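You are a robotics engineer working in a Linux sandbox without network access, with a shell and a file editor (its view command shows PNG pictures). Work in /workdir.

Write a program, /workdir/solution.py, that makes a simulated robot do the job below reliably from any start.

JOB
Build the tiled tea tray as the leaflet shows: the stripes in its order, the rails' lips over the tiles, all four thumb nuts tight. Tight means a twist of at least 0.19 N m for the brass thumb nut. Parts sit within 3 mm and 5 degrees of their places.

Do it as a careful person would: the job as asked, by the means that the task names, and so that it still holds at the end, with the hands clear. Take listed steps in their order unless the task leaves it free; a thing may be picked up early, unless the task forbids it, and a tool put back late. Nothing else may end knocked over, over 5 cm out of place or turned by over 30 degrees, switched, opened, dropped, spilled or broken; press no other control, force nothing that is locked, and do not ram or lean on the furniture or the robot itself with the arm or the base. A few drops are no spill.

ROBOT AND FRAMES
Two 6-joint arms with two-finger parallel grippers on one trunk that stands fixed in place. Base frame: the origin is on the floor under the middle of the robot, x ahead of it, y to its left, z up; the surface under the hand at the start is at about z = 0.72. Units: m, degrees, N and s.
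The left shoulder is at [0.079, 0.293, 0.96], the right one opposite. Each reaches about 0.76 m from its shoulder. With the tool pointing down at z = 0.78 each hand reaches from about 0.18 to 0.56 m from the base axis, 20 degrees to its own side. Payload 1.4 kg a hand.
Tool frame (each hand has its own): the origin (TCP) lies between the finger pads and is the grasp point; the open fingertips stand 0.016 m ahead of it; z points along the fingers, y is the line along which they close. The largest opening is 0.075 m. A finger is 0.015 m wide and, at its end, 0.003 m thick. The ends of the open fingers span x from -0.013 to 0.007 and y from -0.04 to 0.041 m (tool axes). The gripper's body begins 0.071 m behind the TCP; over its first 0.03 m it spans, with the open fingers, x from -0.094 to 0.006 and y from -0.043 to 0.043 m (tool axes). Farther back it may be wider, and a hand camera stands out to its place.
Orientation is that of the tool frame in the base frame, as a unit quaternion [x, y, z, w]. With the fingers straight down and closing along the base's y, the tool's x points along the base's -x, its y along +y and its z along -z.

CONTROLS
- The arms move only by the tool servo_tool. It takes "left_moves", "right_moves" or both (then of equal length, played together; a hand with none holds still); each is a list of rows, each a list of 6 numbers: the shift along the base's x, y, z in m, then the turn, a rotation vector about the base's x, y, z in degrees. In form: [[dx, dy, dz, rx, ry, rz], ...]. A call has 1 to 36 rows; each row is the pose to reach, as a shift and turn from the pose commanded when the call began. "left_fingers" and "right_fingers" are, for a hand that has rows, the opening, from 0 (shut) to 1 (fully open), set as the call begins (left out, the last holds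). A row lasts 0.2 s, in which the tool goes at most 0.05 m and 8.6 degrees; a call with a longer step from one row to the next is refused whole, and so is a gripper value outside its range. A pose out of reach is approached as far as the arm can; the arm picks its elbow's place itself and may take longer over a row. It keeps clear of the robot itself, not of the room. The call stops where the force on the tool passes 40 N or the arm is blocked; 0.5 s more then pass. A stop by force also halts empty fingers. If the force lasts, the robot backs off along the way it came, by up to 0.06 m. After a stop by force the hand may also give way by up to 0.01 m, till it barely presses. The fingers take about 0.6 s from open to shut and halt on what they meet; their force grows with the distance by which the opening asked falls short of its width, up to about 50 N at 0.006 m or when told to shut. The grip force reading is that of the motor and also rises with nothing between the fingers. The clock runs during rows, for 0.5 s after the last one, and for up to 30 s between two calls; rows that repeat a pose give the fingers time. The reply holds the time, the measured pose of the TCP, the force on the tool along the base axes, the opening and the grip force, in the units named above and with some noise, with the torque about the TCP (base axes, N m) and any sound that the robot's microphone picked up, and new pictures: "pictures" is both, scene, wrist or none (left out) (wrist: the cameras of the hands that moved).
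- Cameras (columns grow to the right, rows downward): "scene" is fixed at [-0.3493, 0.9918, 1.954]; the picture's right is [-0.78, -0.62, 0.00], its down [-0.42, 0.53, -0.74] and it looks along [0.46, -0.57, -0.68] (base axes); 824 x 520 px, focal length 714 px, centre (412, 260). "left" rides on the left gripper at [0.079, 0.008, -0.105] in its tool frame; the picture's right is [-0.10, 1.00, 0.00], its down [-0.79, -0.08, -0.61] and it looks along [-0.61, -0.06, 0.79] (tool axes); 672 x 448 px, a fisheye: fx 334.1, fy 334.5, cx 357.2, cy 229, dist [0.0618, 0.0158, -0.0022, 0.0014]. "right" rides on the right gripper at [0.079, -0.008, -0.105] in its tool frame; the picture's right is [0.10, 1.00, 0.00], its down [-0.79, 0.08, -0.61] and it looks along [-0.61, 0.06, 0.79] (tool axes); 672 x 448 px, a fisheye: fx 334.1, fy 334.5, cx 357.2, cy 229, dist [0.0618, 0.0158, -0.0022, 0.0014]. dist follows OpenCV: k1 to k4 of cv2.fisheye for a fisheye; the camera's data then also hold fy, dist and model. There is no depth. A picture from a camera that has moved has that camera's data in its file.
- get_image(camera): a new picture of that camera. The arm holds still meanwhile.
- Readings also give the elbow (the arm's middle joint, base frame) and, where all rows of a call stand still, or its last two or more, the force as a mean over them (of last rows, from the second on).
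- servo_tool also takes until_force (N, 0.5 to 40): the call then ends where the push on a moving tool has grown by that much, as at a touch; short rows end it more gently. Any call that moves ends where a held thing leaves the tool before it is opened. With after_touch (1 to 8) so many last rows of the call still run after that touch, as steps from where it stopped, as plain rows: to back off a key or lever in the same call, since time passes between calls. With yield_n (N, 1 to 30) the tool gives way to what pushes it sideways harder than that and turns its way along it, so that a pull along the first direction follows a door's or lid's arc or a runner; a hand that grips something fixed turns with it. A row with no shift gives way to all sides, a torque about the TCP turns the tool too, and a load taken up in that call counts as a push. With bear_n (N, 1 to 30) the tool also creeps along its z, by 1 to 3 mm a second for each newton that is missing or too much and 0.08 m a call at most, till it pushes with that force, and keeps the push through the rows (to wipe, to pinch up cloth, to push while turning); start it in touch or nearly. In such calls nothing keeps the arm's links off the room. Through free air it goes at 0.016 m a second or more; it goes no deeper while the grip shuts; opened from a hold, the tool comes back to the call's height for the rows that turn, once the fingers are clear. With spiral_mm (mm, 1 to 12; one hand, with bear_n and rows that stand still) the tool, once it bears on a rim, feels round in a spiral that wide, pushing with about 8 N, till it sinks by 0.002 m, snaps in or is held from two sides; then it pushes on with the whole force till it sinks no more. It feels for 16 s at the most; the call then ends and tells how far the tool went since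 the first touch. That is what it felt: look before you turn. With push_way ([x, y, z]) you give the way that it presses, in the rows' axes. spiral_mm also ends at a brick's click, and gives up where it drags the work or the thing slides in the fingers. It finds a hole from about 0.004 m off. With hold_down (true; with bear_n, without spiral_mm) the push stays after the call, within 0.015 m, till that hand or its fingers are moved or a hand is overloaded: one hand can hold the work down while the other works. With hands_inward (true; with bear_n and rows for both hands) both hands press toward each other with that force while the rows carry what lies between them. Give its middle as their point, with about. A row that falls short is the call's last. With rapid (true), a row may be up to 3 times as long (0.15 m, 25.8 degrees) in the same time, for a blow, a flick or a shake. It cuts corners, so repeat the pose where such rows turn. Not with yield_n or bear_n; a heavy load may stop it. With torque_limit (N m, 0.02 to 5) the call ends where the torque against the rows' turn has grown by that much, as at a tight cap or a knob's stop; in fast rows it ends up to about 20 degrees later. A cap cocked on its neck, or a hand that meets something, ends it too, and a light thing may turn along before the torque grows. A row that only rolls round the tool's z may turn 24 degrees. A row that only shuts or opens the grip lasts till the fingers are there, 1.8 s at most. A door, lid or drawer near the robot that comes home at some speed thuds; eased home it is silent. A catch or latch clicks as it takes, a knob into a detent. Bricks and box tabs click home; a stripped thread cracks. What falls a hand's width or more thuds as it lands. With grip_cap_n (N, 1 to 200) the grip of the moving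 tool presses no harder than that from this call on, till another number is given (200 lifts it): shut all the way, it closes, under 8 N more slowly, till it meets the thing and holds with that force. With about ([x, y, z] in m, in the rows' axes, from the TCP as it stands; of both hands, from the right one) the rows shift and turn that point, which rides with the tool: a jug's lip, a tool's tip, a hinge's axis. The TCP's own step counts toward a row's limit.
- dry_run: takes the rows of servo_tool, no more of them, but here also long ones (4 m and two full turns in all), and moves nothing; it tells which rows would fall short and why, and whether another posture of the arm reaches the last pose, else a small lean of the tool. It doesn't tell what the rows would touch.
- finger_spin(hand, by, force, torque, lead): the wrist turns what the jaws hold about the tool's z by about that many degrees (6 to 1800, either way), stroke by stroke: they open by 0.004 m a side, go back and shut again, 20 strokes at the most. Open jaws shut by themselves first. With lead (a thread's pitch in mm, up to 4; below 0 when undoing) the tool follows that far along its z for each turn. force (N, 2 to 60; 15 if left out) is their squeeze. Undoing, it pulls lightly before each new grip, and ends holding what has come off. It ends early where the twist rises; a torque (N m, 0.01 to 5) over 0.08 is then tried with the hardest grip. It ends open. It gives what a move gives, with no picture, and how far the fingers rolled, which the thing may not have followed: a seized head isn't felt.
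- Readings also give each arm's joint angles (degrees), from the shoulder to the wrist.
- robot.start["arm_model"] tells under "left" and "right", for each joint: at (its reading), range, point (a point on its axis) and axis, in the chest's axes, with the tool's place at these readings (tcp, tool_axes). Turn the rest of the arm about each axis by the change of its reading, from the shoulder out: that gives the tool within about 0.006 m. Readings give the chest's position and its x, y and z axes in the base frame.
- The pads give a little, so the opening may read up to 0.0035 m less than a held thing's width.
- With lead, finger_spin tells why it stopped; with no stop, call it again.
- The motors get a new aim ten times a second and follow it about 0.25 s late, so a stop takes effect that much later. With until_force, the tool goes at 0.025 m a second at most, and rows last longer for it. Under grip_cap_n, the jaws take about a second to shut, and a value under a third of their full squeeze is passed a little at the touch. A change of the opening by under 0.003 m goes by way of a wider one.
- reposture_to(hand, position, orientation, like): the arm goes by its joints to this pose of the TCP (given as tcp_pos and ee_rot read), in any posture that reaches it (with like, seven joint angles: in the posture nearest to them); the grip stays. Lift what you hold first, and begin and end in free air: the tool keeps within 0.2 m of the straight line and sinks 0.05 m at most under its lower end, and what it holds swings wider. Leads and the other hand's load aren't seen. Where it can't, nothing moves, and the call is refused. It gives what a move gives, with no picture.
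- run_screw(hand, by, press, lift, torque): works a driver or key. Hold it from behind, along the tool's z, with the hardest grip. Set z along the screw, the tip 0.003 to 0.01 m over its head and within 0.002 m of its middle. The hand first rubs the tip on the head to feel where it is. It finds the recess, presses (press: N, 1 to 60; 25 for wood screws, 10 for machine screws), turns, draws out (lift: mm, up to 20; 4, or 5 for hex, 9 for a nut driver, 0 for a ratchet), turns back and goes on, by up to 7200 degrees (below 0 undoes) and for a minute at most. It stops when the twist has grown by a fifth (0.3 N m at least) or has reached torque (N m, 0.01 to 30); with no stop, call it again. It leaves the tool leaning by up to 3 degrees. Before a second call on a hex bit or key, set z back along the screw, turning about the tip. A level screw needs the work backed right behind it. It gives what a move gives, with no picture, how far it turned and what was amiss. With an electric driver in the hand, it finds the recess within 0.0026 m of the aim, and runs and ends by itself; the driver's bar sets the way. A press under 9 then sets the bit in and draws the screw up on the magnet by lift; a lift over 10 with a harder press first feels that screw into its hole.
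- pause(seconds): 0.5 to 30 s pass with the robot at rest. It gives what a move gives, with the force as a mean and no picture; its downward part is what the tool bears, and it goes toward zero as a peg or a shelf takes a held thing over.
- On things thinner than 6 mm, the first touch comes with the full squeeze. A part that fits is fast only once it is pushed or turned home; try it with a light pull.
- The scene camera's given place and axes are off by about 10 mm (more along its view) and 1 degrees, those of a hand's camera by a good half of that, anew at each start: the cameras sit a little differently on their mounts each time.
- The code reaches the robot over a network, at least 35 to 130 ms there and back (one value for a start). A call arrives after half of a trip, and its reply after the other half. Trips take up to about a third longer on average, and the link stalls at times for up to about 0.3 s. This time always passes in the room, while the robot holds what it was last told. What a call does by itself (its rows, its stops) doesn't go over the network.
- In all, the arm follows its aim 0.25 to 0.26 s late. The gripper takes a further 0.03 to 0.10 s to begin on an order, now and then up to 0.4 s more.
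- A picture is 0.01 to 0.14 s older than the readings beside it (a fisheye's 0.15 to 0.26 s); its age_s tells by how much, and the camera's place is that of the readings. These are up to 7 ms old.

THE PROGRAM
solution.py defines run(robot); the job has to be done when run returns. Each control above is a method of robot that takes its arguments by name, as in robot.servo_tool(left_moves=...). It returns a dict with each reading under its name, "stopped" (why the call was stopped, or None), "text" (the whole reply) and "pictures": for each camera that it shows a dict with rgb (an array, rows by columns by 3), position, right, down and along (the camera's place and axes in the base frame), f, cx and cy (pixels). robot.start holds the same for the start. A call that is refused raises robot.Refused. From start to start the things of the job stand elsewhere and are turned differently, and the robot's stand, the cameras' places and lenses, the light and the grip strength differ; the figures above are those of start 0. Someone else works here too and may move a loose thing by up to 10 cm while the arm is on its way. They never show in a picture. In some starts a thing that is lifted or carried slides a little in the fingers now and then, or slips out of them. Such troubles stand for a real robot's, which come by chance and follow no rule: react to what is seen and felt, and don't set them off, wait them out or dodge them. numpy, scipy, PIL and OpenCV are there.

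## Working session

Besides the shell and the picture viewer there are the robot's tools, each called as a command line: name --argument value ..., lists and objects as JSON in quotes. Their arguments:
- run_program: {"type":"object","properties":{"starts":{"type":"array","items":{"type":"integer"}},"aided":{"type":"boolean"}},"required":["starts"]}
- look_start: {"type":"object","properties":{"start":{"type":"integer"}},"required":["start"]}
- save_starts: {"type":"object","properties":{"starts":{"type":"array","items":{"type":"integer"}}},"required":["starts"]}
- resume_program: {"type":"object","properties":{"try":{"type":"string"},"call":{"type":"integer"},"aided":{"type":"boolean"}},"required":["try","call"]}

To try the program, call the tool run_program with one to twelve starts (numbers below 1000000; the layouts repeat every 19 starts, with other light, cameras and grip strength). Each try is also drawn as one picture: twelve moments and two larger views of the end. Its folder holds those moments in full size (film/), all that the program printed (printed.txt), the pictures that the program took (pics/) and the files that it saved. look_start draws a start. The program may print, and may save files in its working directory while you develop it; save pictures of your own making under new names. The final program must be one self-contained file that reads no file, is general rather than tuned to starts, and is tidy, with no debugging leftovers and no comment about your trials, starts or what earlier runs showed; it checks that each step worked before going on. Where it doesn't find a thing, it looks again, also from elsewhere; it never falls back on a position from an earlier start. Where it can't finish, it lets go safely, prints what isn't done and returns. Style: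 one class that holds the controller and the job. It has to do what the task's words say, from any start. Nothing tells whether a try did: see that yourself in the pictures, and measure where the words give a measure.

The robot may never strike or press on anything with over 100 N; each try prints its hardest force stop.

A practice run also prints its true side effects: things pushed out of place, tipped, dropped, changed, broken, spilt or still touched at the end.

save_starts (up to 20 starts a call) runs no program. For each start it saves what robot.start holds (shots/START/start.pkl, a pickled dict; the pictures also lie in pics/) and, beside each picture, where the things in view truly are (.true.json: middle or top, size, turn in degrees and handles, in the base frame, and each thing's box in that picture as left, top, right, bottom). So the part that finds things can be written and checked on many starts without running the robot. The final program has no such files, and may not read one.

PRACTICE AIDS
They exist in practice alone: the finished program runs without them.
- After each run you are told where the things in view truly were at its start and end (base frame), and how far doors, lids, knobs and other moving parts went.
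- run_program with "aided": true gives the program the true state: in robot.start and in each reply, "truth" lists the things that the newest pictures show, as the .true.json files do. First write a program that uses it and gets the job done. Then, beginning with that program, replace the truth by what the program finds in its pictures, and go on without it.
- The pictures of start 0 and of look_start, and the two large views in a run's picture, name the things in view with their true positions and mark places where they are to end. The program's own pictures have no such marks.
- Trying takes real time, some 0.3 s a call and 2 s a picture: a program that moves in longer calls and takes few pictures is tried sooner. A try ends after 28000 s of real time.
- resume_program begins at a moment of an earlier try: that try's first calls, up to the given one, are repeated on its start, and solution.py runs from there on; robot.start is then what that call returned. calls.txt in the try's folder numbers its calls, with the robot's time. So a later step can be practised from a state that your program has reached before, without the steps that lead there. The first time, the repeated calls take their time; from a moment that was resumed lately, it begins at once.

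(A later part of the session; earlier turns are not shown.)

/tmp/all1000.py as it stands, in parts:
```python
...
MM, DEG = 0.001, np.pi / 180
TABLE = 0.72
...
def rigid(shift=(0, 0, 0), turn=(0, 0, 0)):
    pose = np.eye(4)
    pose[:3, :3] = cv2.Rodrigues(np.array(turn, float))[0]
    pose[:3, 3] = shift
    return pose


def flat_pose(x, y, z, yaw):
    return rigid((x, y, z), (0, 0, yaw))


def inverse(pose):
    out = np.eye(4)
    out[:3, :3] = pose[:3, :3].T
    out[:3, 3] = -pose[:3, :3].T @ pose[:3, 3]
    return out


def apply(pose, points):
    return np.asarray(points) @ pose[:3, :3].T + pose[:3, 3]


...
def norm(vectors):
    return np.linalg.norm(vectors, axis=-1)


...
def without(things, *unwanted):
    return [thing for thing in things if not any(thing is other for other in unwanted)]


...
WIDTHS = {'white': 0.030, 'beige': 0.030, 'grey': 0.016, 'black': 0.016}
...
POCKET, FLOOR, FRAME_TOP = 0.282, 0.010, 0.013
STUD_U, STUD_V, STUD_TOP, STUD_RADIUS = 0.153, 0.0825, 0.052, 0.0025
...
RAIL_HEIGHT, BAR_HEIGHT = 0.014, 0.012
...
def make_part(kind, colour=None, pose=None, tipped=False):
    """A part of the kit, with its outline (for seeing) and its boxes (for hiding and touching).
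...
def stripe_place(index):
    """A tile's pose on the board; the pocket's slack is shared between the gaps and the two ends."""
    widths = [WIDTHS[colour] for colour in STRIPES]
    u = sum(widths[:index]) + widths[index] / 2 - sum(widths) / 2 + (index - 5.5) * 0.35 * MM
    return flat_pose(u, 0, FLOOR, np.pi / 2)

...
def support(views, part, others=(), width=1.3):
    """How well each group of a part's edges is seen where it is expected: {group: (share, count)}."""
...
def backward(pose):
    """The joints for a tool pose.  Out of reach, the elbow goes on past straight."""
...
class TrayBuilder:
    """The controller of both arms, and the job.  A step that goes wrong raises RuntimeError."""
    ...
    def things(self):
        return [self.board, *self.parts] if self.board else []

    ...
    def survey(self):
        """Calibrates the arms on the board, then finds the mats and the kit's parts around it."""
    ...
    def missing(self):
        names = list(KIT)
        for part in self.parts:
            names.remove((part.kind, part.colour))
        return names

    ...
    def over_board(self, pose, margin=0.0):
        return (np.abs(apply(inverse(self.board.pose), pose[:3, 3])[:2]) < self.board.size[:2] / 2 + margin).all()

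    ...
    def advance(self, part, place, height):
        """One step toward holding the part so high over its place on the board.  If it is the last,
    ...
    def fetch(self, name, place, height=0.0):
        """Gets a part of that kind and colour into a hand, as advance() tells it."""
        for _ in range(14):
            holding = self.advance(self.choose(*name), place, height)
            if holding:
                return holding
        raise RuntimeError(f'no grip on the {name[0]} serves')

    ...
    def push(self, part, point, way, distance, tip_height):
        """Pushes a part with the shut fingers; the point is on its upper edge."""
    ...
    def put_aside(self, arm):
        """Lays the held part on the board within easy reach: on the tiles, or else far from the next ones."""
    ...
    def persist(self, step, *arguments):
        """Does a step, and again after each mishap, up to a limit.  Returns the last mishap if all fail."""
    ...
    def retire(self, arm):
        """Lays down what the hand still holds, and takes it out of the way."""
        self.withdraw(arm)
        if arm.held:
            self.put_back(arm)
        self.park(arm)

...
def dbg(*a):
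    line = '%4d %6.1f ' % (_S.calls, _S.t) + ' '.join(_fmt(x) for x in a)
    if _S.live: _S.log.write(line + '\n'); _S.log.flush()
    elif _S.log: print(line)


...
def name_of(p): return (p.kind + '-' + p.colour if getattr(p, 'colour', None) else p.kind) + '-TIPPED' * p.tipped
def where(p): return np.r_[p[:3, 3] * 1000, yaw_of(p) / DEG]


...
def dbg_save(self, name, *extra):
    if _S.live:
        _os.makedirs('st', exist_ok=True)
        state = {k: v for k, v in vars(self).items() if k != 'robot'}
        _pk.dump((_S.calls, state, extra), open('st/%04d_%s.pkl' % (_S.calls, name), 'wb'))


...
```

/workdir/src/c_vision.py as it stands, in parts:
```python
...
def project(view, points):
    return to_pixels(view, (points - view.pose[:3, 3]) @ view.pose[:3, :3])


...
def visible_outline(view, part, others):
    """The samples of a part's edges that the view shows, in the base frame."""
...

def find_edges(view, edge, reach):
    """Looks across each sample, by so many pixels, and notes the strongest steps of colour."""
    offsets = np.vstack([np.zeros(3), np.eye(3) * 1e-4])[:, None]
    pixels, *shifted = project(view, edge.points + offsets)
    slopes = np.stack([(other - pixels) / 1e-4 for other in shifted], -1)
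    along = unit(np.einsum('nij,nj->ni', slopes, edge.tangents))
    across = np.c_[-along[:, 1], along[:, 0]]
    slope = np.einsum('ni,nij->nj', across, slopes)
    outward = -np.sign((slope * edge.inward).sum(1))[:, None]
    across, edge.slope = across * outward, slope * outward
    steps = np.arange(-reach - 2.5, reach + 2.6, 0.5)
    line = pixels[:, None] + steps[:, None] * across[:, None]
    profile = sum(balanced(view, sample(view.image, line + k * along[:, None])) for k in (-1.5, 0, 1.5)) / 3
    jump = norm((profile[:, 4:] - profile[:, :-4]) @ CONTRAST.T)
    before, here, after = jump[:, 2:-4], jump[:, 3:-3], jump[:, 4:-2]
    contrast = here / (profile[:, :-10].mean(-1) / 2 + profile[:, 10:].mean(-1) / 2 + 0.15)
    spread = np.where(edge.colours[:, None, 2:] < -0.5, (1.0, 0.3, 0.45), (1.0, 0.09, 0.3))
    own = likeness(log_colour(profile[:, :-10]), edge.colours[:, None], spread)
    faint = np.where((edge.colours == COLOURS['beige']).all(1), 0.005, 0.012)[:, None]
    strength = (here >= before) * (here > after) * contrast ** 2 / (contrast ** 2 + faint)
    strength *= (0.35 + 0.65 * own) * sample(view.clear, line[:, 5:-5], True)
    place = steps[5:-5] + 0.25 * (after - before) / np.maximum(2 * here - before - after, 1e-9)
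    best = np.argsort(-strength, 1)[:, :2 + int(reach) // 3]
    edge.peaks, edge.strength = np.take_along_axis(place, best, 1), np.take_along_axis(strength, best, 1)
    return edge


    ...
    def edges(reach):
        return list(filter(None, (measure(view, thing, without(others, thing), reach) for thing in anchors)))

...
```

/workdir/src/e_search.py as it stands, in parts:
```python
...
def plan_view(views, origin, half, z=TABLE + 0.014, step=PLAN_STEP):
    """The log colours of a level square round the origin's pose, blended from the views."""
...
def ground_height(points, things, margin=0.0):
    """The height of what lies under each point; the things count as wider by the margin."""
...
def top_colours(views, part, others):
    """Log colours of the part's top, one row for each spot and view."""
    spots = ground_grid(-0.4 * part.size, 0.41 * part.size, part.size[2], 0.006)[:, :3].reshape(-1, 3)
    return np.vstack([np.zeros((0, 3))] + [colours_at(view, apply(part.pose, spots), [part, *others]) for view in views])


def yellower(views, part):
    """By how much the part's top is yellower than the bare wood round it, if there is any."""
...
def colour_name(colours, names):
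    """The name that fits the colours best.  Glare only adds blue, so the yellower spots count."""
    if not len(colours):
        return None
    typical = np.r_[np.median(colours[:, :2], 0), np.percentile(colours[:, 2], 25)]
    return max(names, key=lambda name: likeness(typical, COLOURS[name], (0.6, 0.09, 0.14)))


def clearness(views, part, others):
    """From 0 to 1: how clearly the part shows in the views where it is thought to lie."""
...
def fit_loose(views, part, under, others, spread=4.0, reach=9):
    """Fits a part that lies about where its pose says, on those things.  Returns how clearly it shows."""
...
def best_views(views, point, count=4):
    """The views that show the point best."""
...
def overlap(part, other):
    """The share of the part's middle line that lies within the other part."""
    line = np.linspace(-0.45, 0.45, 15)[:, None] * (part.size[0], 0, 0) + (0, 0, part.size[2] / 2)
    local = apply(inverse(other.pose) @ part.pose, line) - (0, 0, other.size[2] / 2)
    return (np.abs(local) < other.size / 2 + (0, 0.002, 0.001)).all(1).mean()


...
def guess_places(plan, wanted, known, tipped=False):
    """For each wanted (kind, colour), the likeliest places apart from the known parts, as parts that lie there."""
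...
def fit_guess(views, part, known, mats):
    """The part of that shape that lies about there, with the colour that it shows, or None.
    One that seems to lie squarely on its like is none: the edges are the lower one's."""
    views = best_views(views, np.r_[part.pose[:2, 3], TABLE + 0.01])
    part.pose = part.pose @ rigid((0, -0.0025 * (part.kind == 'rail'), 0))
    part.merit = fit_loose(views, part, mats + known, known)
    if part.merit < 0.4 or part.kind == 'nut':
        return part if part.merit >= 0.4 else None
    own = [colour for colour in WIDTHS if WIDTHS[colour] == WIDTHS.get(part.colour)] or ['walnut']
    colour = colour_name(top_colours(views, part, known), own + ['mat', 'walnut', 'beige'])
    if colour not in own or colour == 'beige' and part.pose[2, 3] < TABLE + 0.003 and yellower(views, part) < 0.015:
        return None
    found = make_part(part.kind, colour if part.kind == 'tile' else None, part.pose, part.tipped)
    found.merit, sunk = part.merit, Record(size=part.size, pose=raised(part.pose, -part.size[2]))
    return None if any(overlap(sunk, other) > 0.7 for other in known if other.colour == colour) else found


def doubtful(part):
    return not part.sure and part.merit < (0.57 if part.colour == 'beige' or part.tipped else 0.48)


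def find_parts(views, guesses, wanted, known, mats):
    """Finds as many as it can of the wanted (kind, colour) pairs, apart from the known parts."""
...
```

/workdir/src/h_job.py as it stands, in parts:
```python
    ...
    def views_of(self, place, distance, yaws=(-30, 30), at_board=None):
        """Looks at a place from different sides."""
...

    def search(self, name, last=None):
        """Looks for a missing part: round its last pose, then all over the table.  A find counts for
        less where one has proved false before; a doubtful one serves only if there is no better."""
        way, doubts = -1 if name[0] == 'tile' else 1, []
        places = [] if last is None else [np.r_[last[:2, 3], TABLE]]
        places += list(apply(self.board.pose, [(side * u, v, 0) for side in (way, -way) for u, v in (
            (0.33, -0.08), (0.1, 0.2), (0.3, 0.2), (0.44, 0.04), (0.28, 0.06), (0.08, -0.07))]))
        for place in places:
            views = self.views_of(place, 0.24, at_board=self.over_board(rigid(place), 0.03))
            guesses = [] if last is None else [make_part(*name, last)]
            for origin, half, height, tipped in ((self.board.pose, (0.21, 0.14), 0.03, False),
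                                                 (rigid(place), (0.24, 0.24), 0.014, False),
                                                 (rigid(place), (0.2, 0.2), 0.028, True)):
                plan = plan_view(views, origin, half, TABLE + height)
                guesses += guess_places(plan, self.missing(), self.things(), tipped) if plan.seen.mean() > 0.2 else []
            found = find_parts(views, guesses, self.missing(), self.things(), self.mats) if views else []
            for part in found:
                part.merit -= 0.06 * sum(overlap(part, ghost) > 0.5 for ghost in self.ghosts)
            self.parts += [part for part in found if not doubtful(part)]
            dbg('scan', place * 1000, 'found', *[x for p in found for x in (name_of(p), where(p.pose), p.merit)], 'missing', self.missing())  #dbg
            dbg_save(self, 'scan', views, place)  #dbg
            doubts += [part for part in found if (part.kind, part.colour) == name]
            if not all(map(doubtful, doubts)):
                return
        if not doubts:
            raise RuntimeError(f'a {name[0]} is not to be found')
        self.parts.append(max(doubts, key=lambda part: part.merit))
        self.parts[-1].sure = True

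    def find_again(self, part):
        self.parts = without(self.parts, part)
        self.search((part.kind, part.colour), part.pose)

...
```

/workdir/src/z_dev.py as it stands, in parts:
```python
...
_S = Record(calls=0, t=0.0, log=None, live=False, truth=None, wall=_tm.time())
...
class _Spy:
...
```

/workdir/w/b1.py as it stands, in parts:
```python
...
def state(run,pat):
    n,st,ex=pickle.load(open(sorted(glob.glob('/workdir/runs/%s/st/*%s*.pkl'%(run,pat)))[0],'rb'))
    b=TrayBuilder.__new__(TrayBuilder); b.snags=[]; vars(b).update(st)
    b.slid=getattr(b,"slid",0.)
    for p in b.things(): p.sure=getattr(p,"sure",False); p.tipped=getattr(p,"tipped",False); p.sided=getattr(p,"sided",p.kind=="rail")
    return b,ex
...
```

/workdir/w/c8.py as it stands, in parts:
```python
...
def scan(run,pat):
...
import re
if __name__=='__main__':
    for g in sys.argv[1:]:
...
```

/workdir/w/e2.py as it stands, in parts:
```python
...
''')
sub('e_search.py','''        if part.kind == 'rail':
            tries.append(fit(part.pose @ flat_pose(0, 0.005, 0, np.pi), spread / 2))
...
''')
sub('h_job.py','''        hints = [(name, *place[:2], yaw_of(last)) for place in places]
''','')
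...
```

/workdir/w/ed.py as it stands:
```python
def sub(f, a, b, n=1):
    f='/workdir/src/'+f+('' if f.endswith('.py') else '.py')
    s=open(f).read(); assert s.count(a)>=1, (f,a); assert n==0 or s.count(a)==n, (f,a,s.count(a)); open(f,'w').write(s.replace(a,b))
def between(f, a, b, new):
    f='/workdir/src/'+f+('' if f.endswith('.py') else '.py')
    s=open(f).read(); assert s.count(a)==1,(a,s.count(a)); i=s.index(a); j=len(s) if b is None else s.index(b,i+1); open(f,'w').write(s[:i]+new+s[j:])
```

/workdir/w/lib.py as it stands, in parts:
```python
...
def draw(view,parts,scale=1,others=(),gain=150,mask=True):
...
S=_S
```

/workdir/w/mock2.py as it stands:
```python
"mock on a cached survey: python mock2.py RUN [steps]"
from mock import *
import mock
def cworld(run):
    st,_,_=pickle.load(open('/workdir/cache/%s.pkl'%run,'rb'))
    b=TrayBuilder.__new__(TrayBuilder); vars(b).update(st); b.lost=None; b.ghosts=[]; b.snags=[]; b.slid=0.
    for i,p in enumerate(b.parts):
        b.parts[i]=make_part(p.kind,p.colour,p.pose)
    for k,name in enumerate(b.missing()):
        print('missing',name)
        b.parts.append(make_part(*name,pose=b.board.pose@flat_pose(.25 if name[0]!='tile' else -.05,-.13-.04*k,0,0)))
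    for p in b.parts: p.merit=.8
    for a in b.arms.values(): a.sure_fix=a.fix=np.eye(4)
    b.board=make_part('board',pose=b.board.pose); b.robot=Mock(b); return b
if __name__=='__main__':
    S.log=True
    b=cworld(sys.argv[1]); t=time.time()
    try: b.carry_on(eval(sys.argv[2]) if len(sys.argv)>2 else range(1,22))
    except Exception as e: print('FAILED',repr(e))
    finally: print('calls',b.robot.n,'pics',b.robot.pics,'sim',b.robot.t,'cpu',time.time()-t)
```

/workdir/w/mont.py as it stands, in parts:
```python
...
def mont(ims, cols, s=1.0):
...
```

View /workdir/w/a.png

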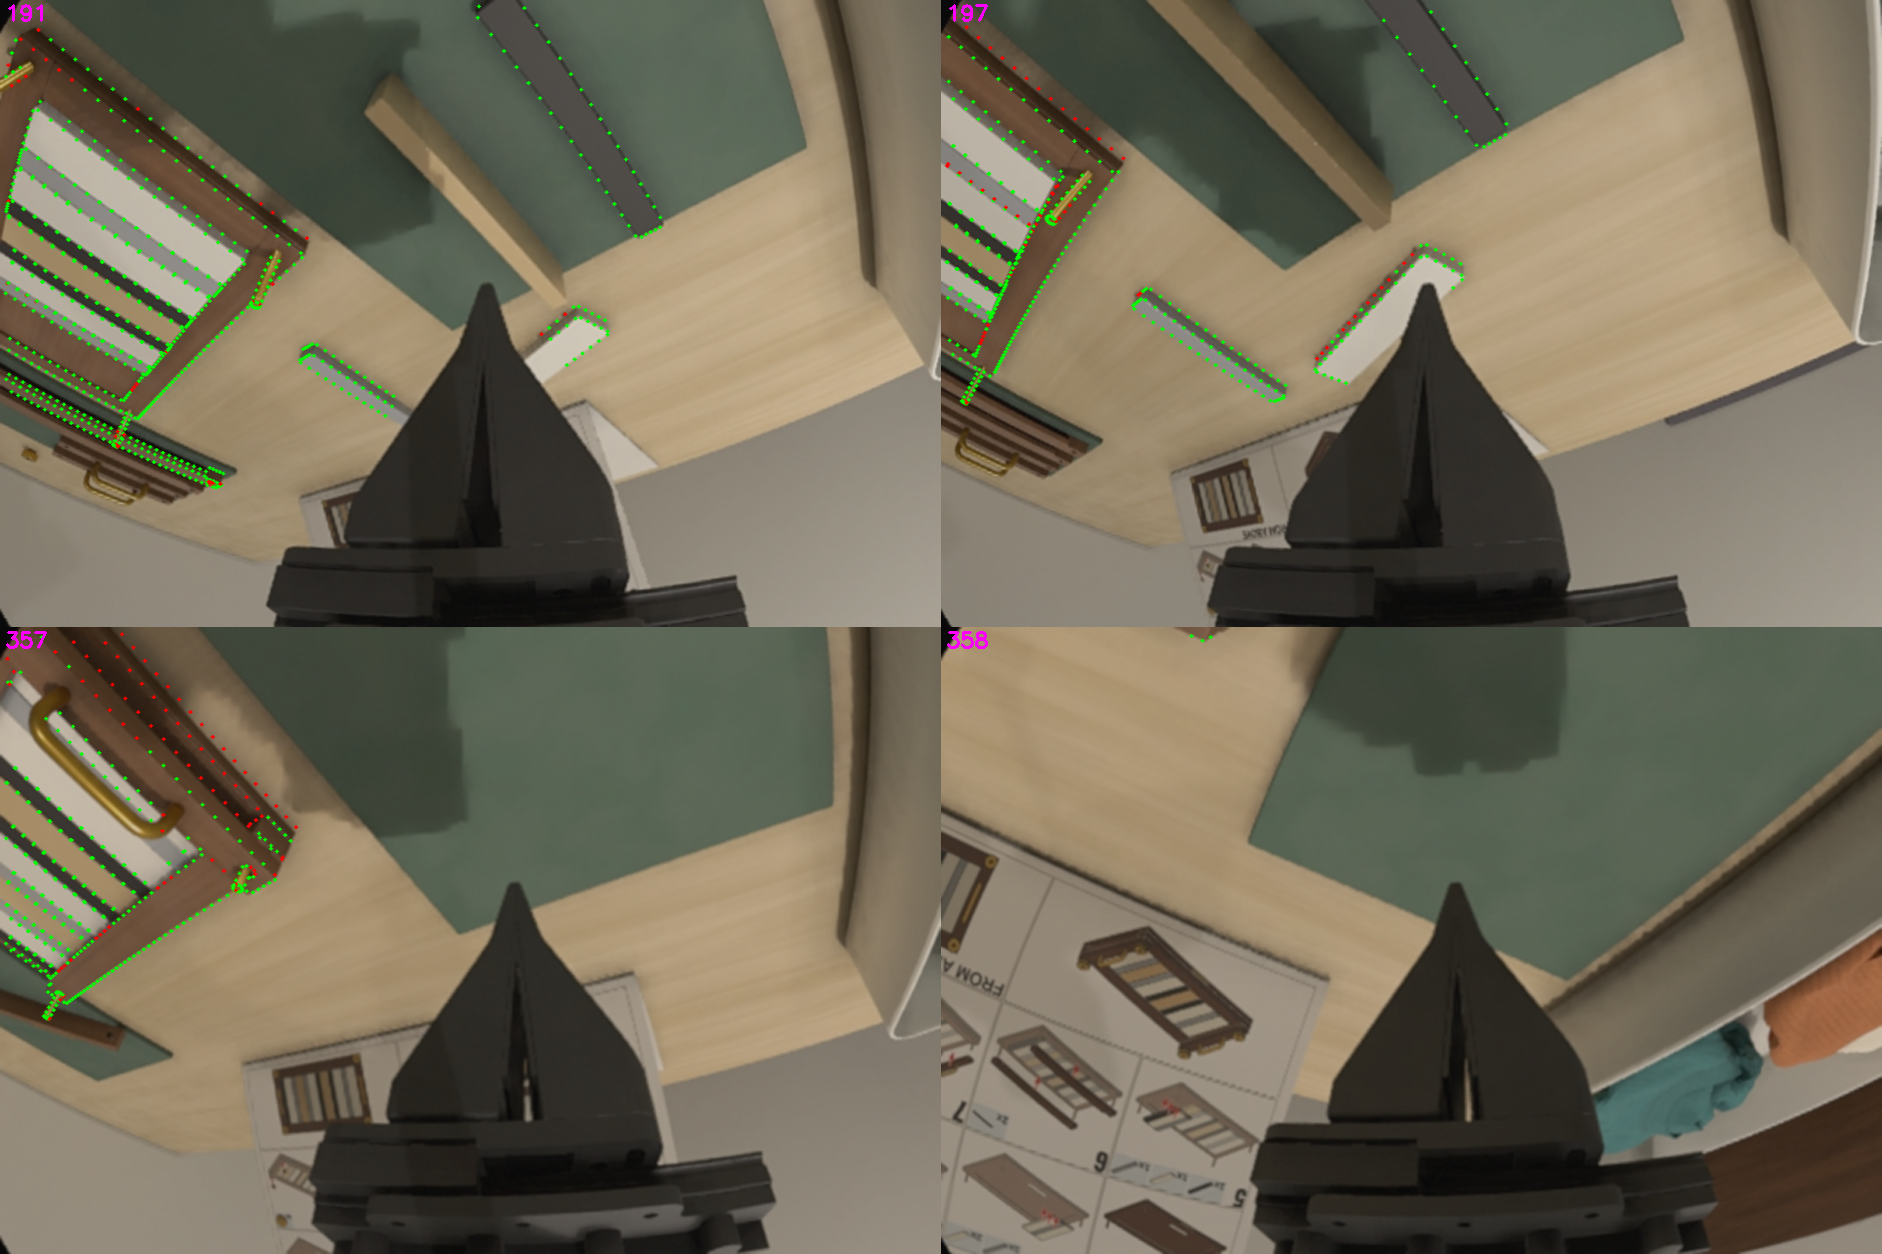

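```bash
cd /workdir/w; cat > e3.py <<'EOF'
from ed import *
sub('c_vision.py','''def find_edges(view, edge, reach):
''','''def apart_from_edges(view, things):
    """The view without the pixels along those things' edges."""
    covered = np.zeros_like(view.clear)
    for thing in things:
        edge = visible_outline(view, thing, without(things, thing))
        dashes = project(view, edge.points[:, None] + edge.tangents[:, None] * [[-0.004], [0.004]])
        cv2.polylines(covered, list(np.round(dashes).astype(np.int32)), False, 1, 7)
    return Record(**dict(vars(view), clear=view.clear * (1 - covered)))


def find_edges(view, edge, reach):
''')
sub('e_search.py','''    One that seems to lie squarely on its like is none: the edges are the lower one's."""
''','''    One that seems to lie on the tray must show edges that are not the tray's own."""
''')
sub('e_search.py','''    if part.merit < 0.4 or part.kind == 'nut':
''','''    tray = [thing for thing in known if thing.kind == 'board' or thing.place is not None]
    if part.merit >= 0.4 and part.kind != 'nut' and ground_height(part.pose[None, :3, 3], tray, 0.01)[0] > TABLE:
        dbg('   on tray', name_of(part), where(part.pose), part.merit, clearness([apart_from_edges(view, tray) for view in views], part, known))  #dbg
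        part.merit = min(part.merit, 0.1 + clearness([apart_from_edges(view, tray) for view in views], part, known))
    if part.merit < 0.4 or part.kind == 'nut':
''')
EOF
python e3.py; export OMP_NUM_THREADS=1; sed -i "s/^if __name__=='__main__':/if __name__=='__main__':\n    S.log=bool(os.environ.get('LOG'))/" c8.py; (LOG=1 timeout 500 python c8.py 015_start103:0339 015_start103:0347 015_start103:0358 017_start117:0242 017_start117:0244 > t1.txt & LOG=1 timeout 500 python c8.py 017_start113:0192 017_start113:0194 017_start113:0198 017_start113:0207 017_start113:0215 > t2.txt; wait); cat t1.txt t2.txt | cut -c1-150
```

```text
   0    0.0    on tray bar [468.6 -68.0 739.6 4.8] 0.42 0.00
015_start103 0339 ['bar'] [] | was  21.3s
   0    0.0    on tray bar [547.4 7.0 747.2 91.5] 0.48 0.00
   0    0.0    on tray bar [542.6 -31.7 759.3 87.2] 0.41 0.00
015_start103 0347 ['bar'] [] | was  9.8s
   0    0.0    on tray bar [466.1 262.9 758.9 -179.7] 0.66 0.00
015_start103 0358 ['bar'] [] | was  11.8s
   0    0.0    on tray tile-grey [422.2 43.8 740.2 -27.8] 0.74 0.68
017_start117 0242 ['grey'] [('tile-grey', [422.0, 44.0, 740.0, -28.0], 0.74)] | was  3.0s
   0    0.0    on tray tile-beige [392.9 57.0 739.5 1.5] 0.55 0.00
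   0    0.0    on tray tile-beige [372.8 57.2 739.9 1.6] 0.96 0.00
   0    0.0    on tray tile-beige [372.8 57.0 739.8 0.7] 0.96 0.00
   0    0.0    on tray tile-beige [392.9 56.8 739.4 1.4] 0.55 0.00
   0    0.0    on tray tile-beige [379.8 101.2 739.8 1.4] 0.52 0.00
017_start113 0192 ['beige'] [('tile-beige-TIPPED', [494.0, 279.0, 728.0, -0.0], 0.78)] | was  20.4s
   0    0.0    on tray tile-beige [369.3 58.6 740.1 2.1] 0.72 0.00
   0    0.0    on tray tile-beige [369.4 58.3 740.0 2.2] 0.72 0.00
   0    0.0    on tray tile-beige [369.1 57.8 739.7 1.0] 0.68 0.00
   0    0.0    on tray tile-beige [337.9 57.5 739.9 1.0] 0.47 0.00
   0    0.0    on tray tile-beige [369.1 57.8 739.7 1.0] 0.68 0.00
   0    0.0    on tray tile-beige [334.7 57.0 739.9 3.4] 0.51 0.00
017_start113 0194 ['beige'] [('tile-beige-TIPPED', [495.0, 281.0, 728.0, -0.0], 0.7)] | was  19.5s
   0    0.0    on tray tile-beige [376.4 57.2 739.9 -0.1] 0.91 0.00
   0    0.0    on tray tile-beige [377.0 52.6 739.8 6.4] 0.85 0.00
   0    0.0    on tray tile-beige [379.4 66.0 740.0 -11.8] 0.49 0.00
017_start113 0198 ['beige'] [('tile-beige-TIPPED', [494.0, 279.0, 729.0, -0.0], 0.85)] | was  12.4s
   0    0.0    on tray tile-beige [371.1 15.7 740.2 1.3] 0.69 0.00
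   0    0.0    on tray tile-beige [376.3 16.4 739.9 2.0] 0.57 0.00
   0    0.0    on tray tile-beige [371.6 15.3 740.3 -1.1] 0.73 0.00
   0    0.0    on tray tile-beige [371.9 15.2 740.3 -1.3] 0.73 0.00
   0    0.0    on tray tile-beige [339.2 14.8 739.9 3.7] 0.41 0.00
   0    0.0    on tray tile-beige [412.1 18.3 740.0 4.1] 0.57 0.00
   0    0.0    on tray tile-beige [336.9 14.8 740.1 1.1] 0.56 0.00
   0    0.0    on tray tile-beige [369.7 16.3 739.9 4.3] 0.70 0.00
   0    0.0    on tray tile-beige [372.6 -27.2 740.1 1.4] 0.53 0.00
   0    0.0    on tray tile-beige [370.2 16.2 740.0 3.7] 0.67 0.00
017_start113 0207 ['beige'] [] | was  14.0s
   0    0.0    on tray tile-beige [369.9 14.8 739.9 2.0] 0.66 0.00
   0    0.0    on tray tile-beige [370.0 15.3 739.6 2.0] 0.66 0.00
   0    0.0    on tray tile-beige [378.6 15.4 739.8 2.5] 0.70 0.00
   0    0.0    on tray tile-beige [369.9 14.8 739.9 1.7] 0.66 0.00
   0    0.0    on tray tile-beige [378.7 15.1 739.9 1.5] 0.70 0.00
   0    0.0    on tray tile-beige [379.9 -27.6 739.9 2.0] 0.51 0.00
   0    0.0    on tray tile-beige [371.3 -27.7 739.8 2.0] 0.50 0.00
   0    0.0    on tray tile-beige [431.0 21.0 739.9 9.1] 0.44 0.21
   0    0.0    on tray tile-beige [368.3 57.0 740.1 2.2] 0.70 0.00
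017_start113 0215 ['beige'] [('tile-beige', [311.0, -192.0, 725.0, 178.0], 0.46)] | was tile-beige [311.2 -192.4 725.4 177.9] 0.46  14.8s
```

```bash
cd /workdir/w; cat > e4.py <<'EOF'
from ed import *
between('e_search.py','def fit_guess(','def doubtful(','''def fit_guess(views, part, known, mats):
    """The part of that shape that lies about there, with the colour that it shows, or None.
    One that seems to lie on known things must show edges other than theirs."""
    views = best_views(views, np.r_[part.pose[:2, 3], TABLE + 0.01])
    part.pose = part.pose @ rigid((0, -0.0025 * (part.kind == 'rail'), 0))
    part.merit = fit_loose(views, part, mats + known, known)
    if part.merit < 0.4 or part.kind == 'nut':
        return part if part.merit >= 0.4 else None
    own = [colour for colour in WIDTHS if WIDTHS[colour] == WIDTHS.get(part.colour)] or ['walnut']
    colour = colour_name(top_colours(views, part, known), own + ['mat', 'walnut', 'beige'])
    if colour not in own or colour == 'beige' and part.pose[2, 3] < TABLE + 0.003 and yellower(views, part) < 0.015:
        return None
    below = [thing for thing in known if thing.kind != 'board' or part.kind != 'tile']
    if ground_height(part.pose[None, :3, 3], below, 0.004)[0] > TABLE:
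        if clearness([apart_from_edges(view, known) for view in views], part, known) < 0.35:
            return None
    found = make_part(part.kind, colour if part.kind == 'tile' else None, part.pose, part.tipped)
    found.merit = part.merit
    return found


''')
EOF
python e4.py; export OMP_NUM_THREADS=1; (timeout 560 python c8.py 015_start103:0339 015_start103:0347 015_start103:0358 017_start117:0242 017_start113:0192 017_start113:0198 017_start113:0207 017_start110 017_start108 017_start109 017_start118 > t1.txt & timeout 560 python c8.py 017_start111 017_start112:0[0-4] 015_start100 015_start101 015_start102 015_start104:0[12] > t2.txt; wait); cat t1.txt t2.txt | cut -c5-190 | head -50
```

```text
start103 0339 ['bar'] [] | was  17.2s
start103 0347 ['bar'] [] | was  6.8s
start103 0358 ['bar'] [] | was  8.0s
start117 0242 ['grey'] [('tile-grey', [422.0, 44.0, 740.0, -28.0], 0.74)] | was  2.1s
start113 0192 ['beige'] [('tile-beige-TIPPED', [494.0, 279.0, 728.0, -0.0], 0.78)] | was  13.9s
start113 0198 ['beige'] [('tile-beige-TIPPED', [494.0, 279.0, 729.0, -0.0], 0.85)] | was  10.1s
start113 0207 ['beige'] [] | was  13.3s
start110 0061 ['grey'] [('tile-grey', [433.0, 281.0, 728.0, 0.0], 0.92)] | was tile-grey [433.1 281.2 727.8 0.2] 0.92  5.6s
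start110 0222 ['white'] [('tile-white', [666.0, 75.0, 720.0, 119.0], 0.9)] | was tile-white [665.7 74.9 720.4 118.6] 0.90  3.6s
start110 0392 ['bar'] [('bar', [528.0, -255.0, 728.0, -2.0], 0.82)] | was bar [527.5 -255.3 728.3 -2.0] 0.82  10.3s
start108 0228 ['black'] [('tile-black-TIPPED', [446.0, 145.0, 733.0, 178.0], 0.71)] | was tile-black [496.5 381.7 728.7 179.8] 0.55  4.0s
start109 0327 ['bar'] [('bar', [545.0, -419.0, 727.0, 0.0], 0.68)] | was bar [544.8 -418.9 726.8 0.0] 0.62  6.4s
start109 0363 ['nut'] [('nut', [436.0, 16.0, 741.0, 0.0], 0.91)] | was nut [424.9 20.1 755.0 108.8] 0.49  0.2s
start109 0370 ['nut'] [('nut', [436.0, 16.0, 740.0, 0.0], 0.91)] | was nut [435.9 15.8 740.4 0.0] 0.81  0.2s
start111 0243 ['black'] [('tile-black', [507.0, 188.0, 729.0, -0.0], 0.62)] | was tile-black [507.5 188.0 728.6 -0.1] 0.62  7.5s
```

```bash
cd /workdir/w; cat > e5.py <<'EOF'
from ed import *
sub('e_search.py','''    below = [thing for thing in known if thing.kind != 'board' or part.kind != 'tile']
''','''    in_pocket = part.kind == 'tile' and not part.tipped and part.pose[2, 3] < TABLE + FLOOR + 0.002
    below = [thing for thing in known if thing.kind != 'board' or not in_pocket]
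''')
EOF
python e5.py; export OMP_NUM_THREADS=1; (timeout 560 python c8.py 017_start108 017_start118 017_start107:0[0-2] 017_start116:0[0-2] > t1.txt & timeout 560 python c8.py 017_start112:0[0-4] 015_start100 015_start101 015_start102 015_start104:0[12] > t2.txt; wait); cat t1.txt t2.txt | cut -c5-190 | head -30; ls ../runs/01[57]*/st/*scan* | awk -F/ '{print $3}' | uniq -c | tr '\n' ' '
```

```text
start108 0228 ['black'] [('tile-black-TIPPED', [446.0, 145.0, 733.0, 178.0], 0.71)] | was tile-black [496.5 381.7 728.7 179.8] 0.55  4.3s
      1 015_start100       1 015_start101      65 015_start103      17 015_start104      26 015_start105       6 015_start106      21 015_start95      57 015_start96      75 015_start97      19 015_start98      94 017_start107       1 017_start108       3 017_start109       3 017_start110       1 017_start111      33 017_start112     138 017_start113     128 017_start114      46 017_start115     114 017_start116      62 017_start117 
```

```bash
cd /workdir/w; cat > t2.py <<'EOF'
from v import *
from b1 import state
b,(views,place)=state('017_start108','0228_scan')
real=b.parts.pop()
p=make_part('tile','black',flat_pose(.446,.145,.733,178*DEG),True)
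print(fit_loose(views,p,b.mats+b.things(),b.things()),where(p.pose),p.pose[2],where(b.board.pose))
print(support(views,p,b.things()), support([apart_from_edges(v,b.things()) for v in views],p,b.things()))
cv2.imwrite('a.png',mont([draw(apart_from_edges(v,b.things()),[p,real],1.4,b.things(),mask=True,gain=130) for v in views],2))
EOF
python t2.py
```

```text
0.7168571242799882 [446.28 145.26 732.91 178.49] [ 0.   -0.06  1.    0.73] [448.16 -15.25 720.   -90.98]
{0: (np.float64(0.7989781096523619), 31), 1: (np.float64(0.6431767409179298), 5)} {0: (np.float64(0.7702606130090368), 16), 1: (np.float64(0.518999469297935), 1)}
```

View /workdir/w/a.png

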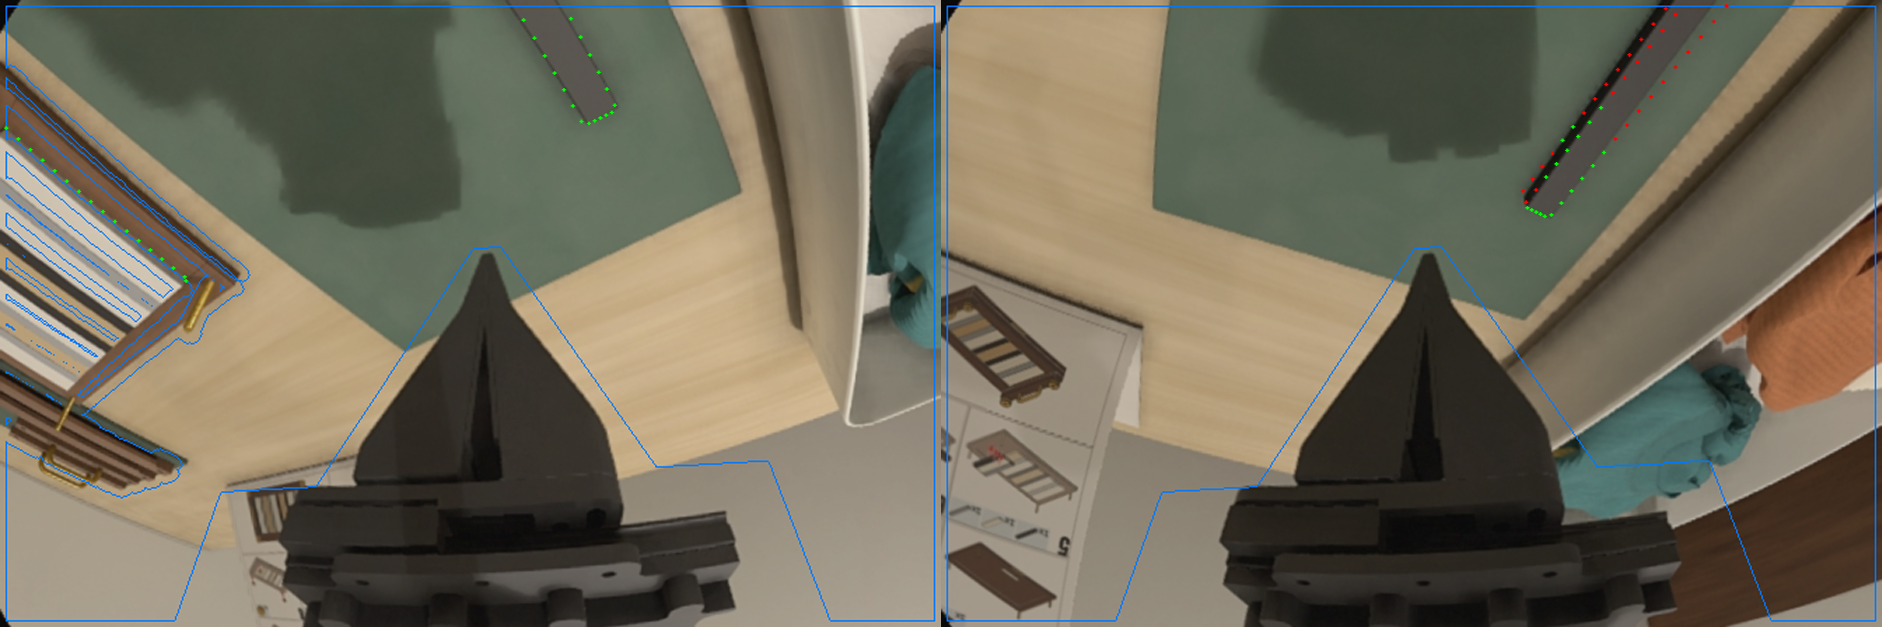

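```bash
cd /workdir/w; cat > e6.py <<'EOF'
from ed import *
sub('e_search.py','''    if ground_height(part.pose[None, :3, 3], below, 0.004)[0] > TABLE:
        if clearness([apart_from_edges(view, known) for view in views], part, known) < 0.35:
            return None
    found = make_part(part.kind, colour if part.kind == 'tile' else None, part.pose, part.tipped)
    found.merit = part.merit
    return found
''','''    on_top = ground_height(part.pose[None, :3, 3], below, 0.004)[0] > TABLE
    if on_top and clearness([apart_from_edges(view, known) for view in views], part, known) < 0.35:
        return None
    found = make_part(part.kind, colour if part.kind == 'tile' else None, part.pose, part.tipped)
    odd = (on_top or part.tipped) and sum(clearness([view], part, known) > 0.35 for view in views) < 2
    found.merit = min(part.merit, 0.47) if odd else part.merit
    return found
''')
sub('e_search.py','''    One that seems to lie on known things must show edges other than theirs."""
''','''    One that seems to lie on known things must show edges other than theirs; that one, or a
    tipped one, stays doubtful unless two views show it."""
''')
between('h_job.py','    def search(self, name, last=None):','    def find_again(self, part):','''    def scan(self, place, guesses):
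        """Looks round a place for the missing parts.  A find counts for less where one has proved false."""
        views = self.views_of(place, 0.24, at_board=self.over_board(rigid(place), 0.03))
        for origin, half, height, tipped in ((self.board.pose, (0.21, 0.14), 0.03, False),
                                             (rigid(place), (0.24, 0.24), 0.014, False),
                                             (rigid(place), (0.2, 0.2), 0.028, True)):
            plan = plan_view(views, origin, half, TABLE + height)
            if plan.seen.mean() > 0.2:
                guesses = guesses + guess_places(plan, self.missing(), self.things(), tipped)
        found = find_parts(views, guesses, self.missing(), self.things(), self.mats) if views else []
        for part in found:
            part.merit -= 0.06 * sum(overlap(part, ghost) > 0.5 for ghost in self.ghosts)
        dbg_save(self, 'scan', views, place)  #dbg
        self.parts += [part for part in found if not doubtful(part)]
        dbg('scan', place * 1000, 'found', *[x for p in found for x in (name_of(p), where(p.pose), p.merit)], 'missing', self.missing())  #dbg
        return found

    def search(self, name, last=None):
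        """Looks for a missing part: round its last pose, then all over the table.  A doubtful find
        gets a closer look, and serves only if there is no better."""
        way, doubts, seen = -1 if name[0] == 'tile' else 1, [], []
        leads = [] if last is None else [make_part(*name, last)]
        places = list(apply(self.board.pose, [(side * u, v, 0) for side in (way, -way) for u, v in (
            (0.33, -0.08), (0.1, 0.2), (0.3, 0.2), (0.44, 0.04), (0.28, 0.06), (0.08, -0.07))]))
        while leads or places:
            guesses = [make_part(*name, lead.pose, lead.tipped) for lead in leads[:1]]
            seen.append(np.r_[leads.pop(0).pose[:2, 3], TABLE] if leads else places.pop(0))
            for part in self.scan(seen[-1], guesses):
                if (part.kind, part.colour) == name:
                    if not doubtful(part):
                        return
                    doubts.append(part)
                    if part.merit > 0.44 and norm(part.pose[:2, 3] - np.array(seen)[:, :2]).min() > 0.04:
                        leads.append(part)
                        part.merit -= 0.04
        if not doubts:
            raise RuntimeError(f'a {name[0]} is not to be found')
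        self.parts.append(max(doubts, key=lambda part: part.merit))
        self.parts[-1].sure = True

''')
EOF
python e6.py; export OMP_NUM_THREADS=1; (timeout 560 python c8.py 017_start108 015_start103:0337 015_start103:0345 017_start113:0192 017_start113:0194 017_start117:0242 > t1.txt & timeout 300 python c8.py 015_start105:0[0-2] 015_start106 015_start104:0[0-3] > t2.txt; wait); cat t1.txt t2.txt | cut -c5-190 | head -40
```

```text
start108 0228 ['black'] [('tile-black', [497.0, 382.0, 729.0, 180.0], 0.55)] | was tile-black [496.5 381.7 728.7 179.8] 0.55  4.4s
start103 0337 ['bar'] [('bar-TIPPED', [577.0, -152.0, 725.0, -139.0], 0.6)] | was  9.2s
start103 0345 ['bar'] [('bar-TIPPED', [576.0, -154.0, 729.0, -139.0], 0.7)] | was  10.3s
start113 0192 ['beige'] [('tile-beige-TIPPED', [494.0, 279.0, 728.0, -0.0], 0.78)] | was  13.4s
start113 0194 ['beige'] [('tile-beige-TIPPED', [495.0, 281.0, 728.0, -0.0], 0.47)] | was  12.8s
start117 0242 ['grey'] [('tile-grey', [422.0, 44.0, 740.0, -28.0], 0.74)] | was  2.0s
```

```bash
cd /workdir; sed -n 40,47p src/z_dev.py; sed -n 92,109p src/z_dev.py; cat > w/x13.py <<'EOF'
_keep = _Spy.keep
def _capped(self, name, k, r):
    _keep(self, name, k, r)
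    if _S.t > 700: raise SystemError('time cap')
_Spy.keep = _capped
def _build(self):
    self.survey()
    dbg_save(self, 'step1')
    bar, other = sorted([p for p in self.parts if p.kind == 'bar'], key=self.remoteness)
    way = bar.pose[:3, 1] * np.sign((bar.pose - other.pose)[:3, 3] @ bar.pose[:3, 1])
    self.push(bar, apply(bar.pose, (0, 0, 0.037)) - 0.003 * way, way, 0.034, bar.pose[2, 3] + 0.026)
    other.place = np.eye(4)
    dbg('STEP tipped')
    def job():
        arm, place = self.fetch(('bar', None), flat_pose(STUD_U, 0, FRAME_TOP + RAIL_HEIGHT, np.pi / 2))
        self.put_aside(arm)
    print(self.persist(job))
    for arm in self.workers: self.retire(arm)
TrayBuilder.build = _build
EOF
python build.py w/x13.py; cd w; cat > t3.py <<'EOF'
from mock2 import *
import mock
S.log=True
for run in ('015_start103','017_start115'):
    b=cworld(run)
    bar, other = sorted([p for p in b.parts if p.kind == 'bar'], key=b.remoteness)
    way = bar.pose[:3, 1] * np.sign((bar.pose - other.pose)[:3, 3] @ bar.pose[:3, 1])
    b.push(bar, apply(bar.pose, (0, 0, 0.037)) - 0.003 * way, way, 0.034, bar.pose[2, 3] + 0.026)
    t=make_part('bar',None,bar.pose@rigid((0,0,0)),True); b.parts=without(b.parts,bar)+[t]
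    t0=time.time(); place=flat_pose(STUD_U, 0, FRAME_TOP + RAIL_HEIGHT, np.pi / 2)
    b.advance(t,place,0); print(time.time()-t0)
    for a in b.workers: print(a.side, backward(inverse(a.foot)@a.read)/DEG)
    g=next(p for p in b.parts if p.colour=='grey'); t=make_part('tile','grey',g.pose,True); b.parts=without(b.parts,g)+[t]
    t0=time.time(); b.advance(t,stripe_place(1),0); print(time.time()-t0)
    for a in b.workers: print(a.side, backward(inverse(a.foot)@a.read)/DEG)
EOF
OMP_NUM_THREADS=1 python t3.py 2>&1 | cut -c1-170 | grep -v line_up | tail -40
```

```text
def _carry_on(self, indices):
    for index in indices:
        name, *step = self.steps()[index]
        dbg('STEP', index, name); dbg_save(self, 'step%d' % index)
        m = self.persist(*step)
        if m: raise m
TrayBuilder.carry_on = _carry_on



def run(robot):
    _S.live, _S.log, _S.wall = True, open('log.txt', 'w'), _tm.time()
    cv2.setNumThreads(1)
    if RESUME:
        _S.calls, state, _ = _pk.load(open(RESUME, 'rb'))
        b = TrayBuilder.__new__(TrayBuilder)
        vars(b).update(state)
        b.robot = _Spy(robot)
    else:
        b = TrayBuilder(_Spy(robot))
    try:
        (MAIN or TrayBuilder.build)(b)
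    except Exception:
        dbg(_tb.format_exc()); print(_tb.format_exc()[-600:])
    dbg_save(b, 'end')
    print('calls', _S.calls, 't', _S.t, 'wall', round(_tm.time() - _S.wall), 'cpu', round(_tm.process_time()))
2745 lines
   0    0.0 PUSH bar right [610.3 -301.6 765.0] [0.0 -1.0 -0.0] 34.00 cost 0.56
   7   21.0 PLAN bar-TIPPED [610.3 -304.6 728.0 0.9] right cost 1.28 off -42.23 rot [0.0 -8.0 0.0] spot [474.0 73.4 737.8 -59.0]
   9   23.8 gripped bar-TIPPED gap 11.30 of 12.00
6.808891534805298
left [ 40.66   1.27 109.58  59.67   0.58   0.79]
right [  50.35   42.09  120.58  -32.07  -24.04 -100.27]
  16   42.8 PLAN tile-grey-TIPPED [439.5 398.7 728.0 1.8] left cost 0.29 off -22.23 rot [0.0 -8.0 0.0] spot [439.4 47.8 737.0 -74.0]
  18   45.6 gripped tile-grey-TIPPED gap 9.30 of 10.00
4.72039270401001
left [-56.67  39.12 122.11 -15.48  46.13 -36.43]
right [-42.16   0.7  110.09  61.56  -1.45   2.54]
  23   56.0 PUSH bar right [235.7 -701.0 765.0] [0.7 0.7 0.0] 34.00 cost 0.00
   6   16.2 PLAN bar-TIPPED [237.7 -698.8 728.0 -41.5] right cost 1.52 off -34.41 rot [0.0 -16.0 0.0] spot [384.2 -336.2 737.8 18.5]
   8   19.0 gripped bar-TIPPED gap 11.30 of 12.00
6.9200568199157715
right [-36.6   60.28  77.78  82.02  41.95  57.31]
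  14   33.0 PLAN tile-grey-TIPPED [544.4 -352.3 720.0 -118.3] right cost 1.16 off -42.23 rot [0.0 -8.0 0.0] spot [334.6 -392.4 737.0 3.5]
  16   35.8 gripped tile-grey-TIPPED gap 9.30 of 10.00
5.725754499435425
right [-49.56  56.14  88.36  79.21  36.18  58.52]
```

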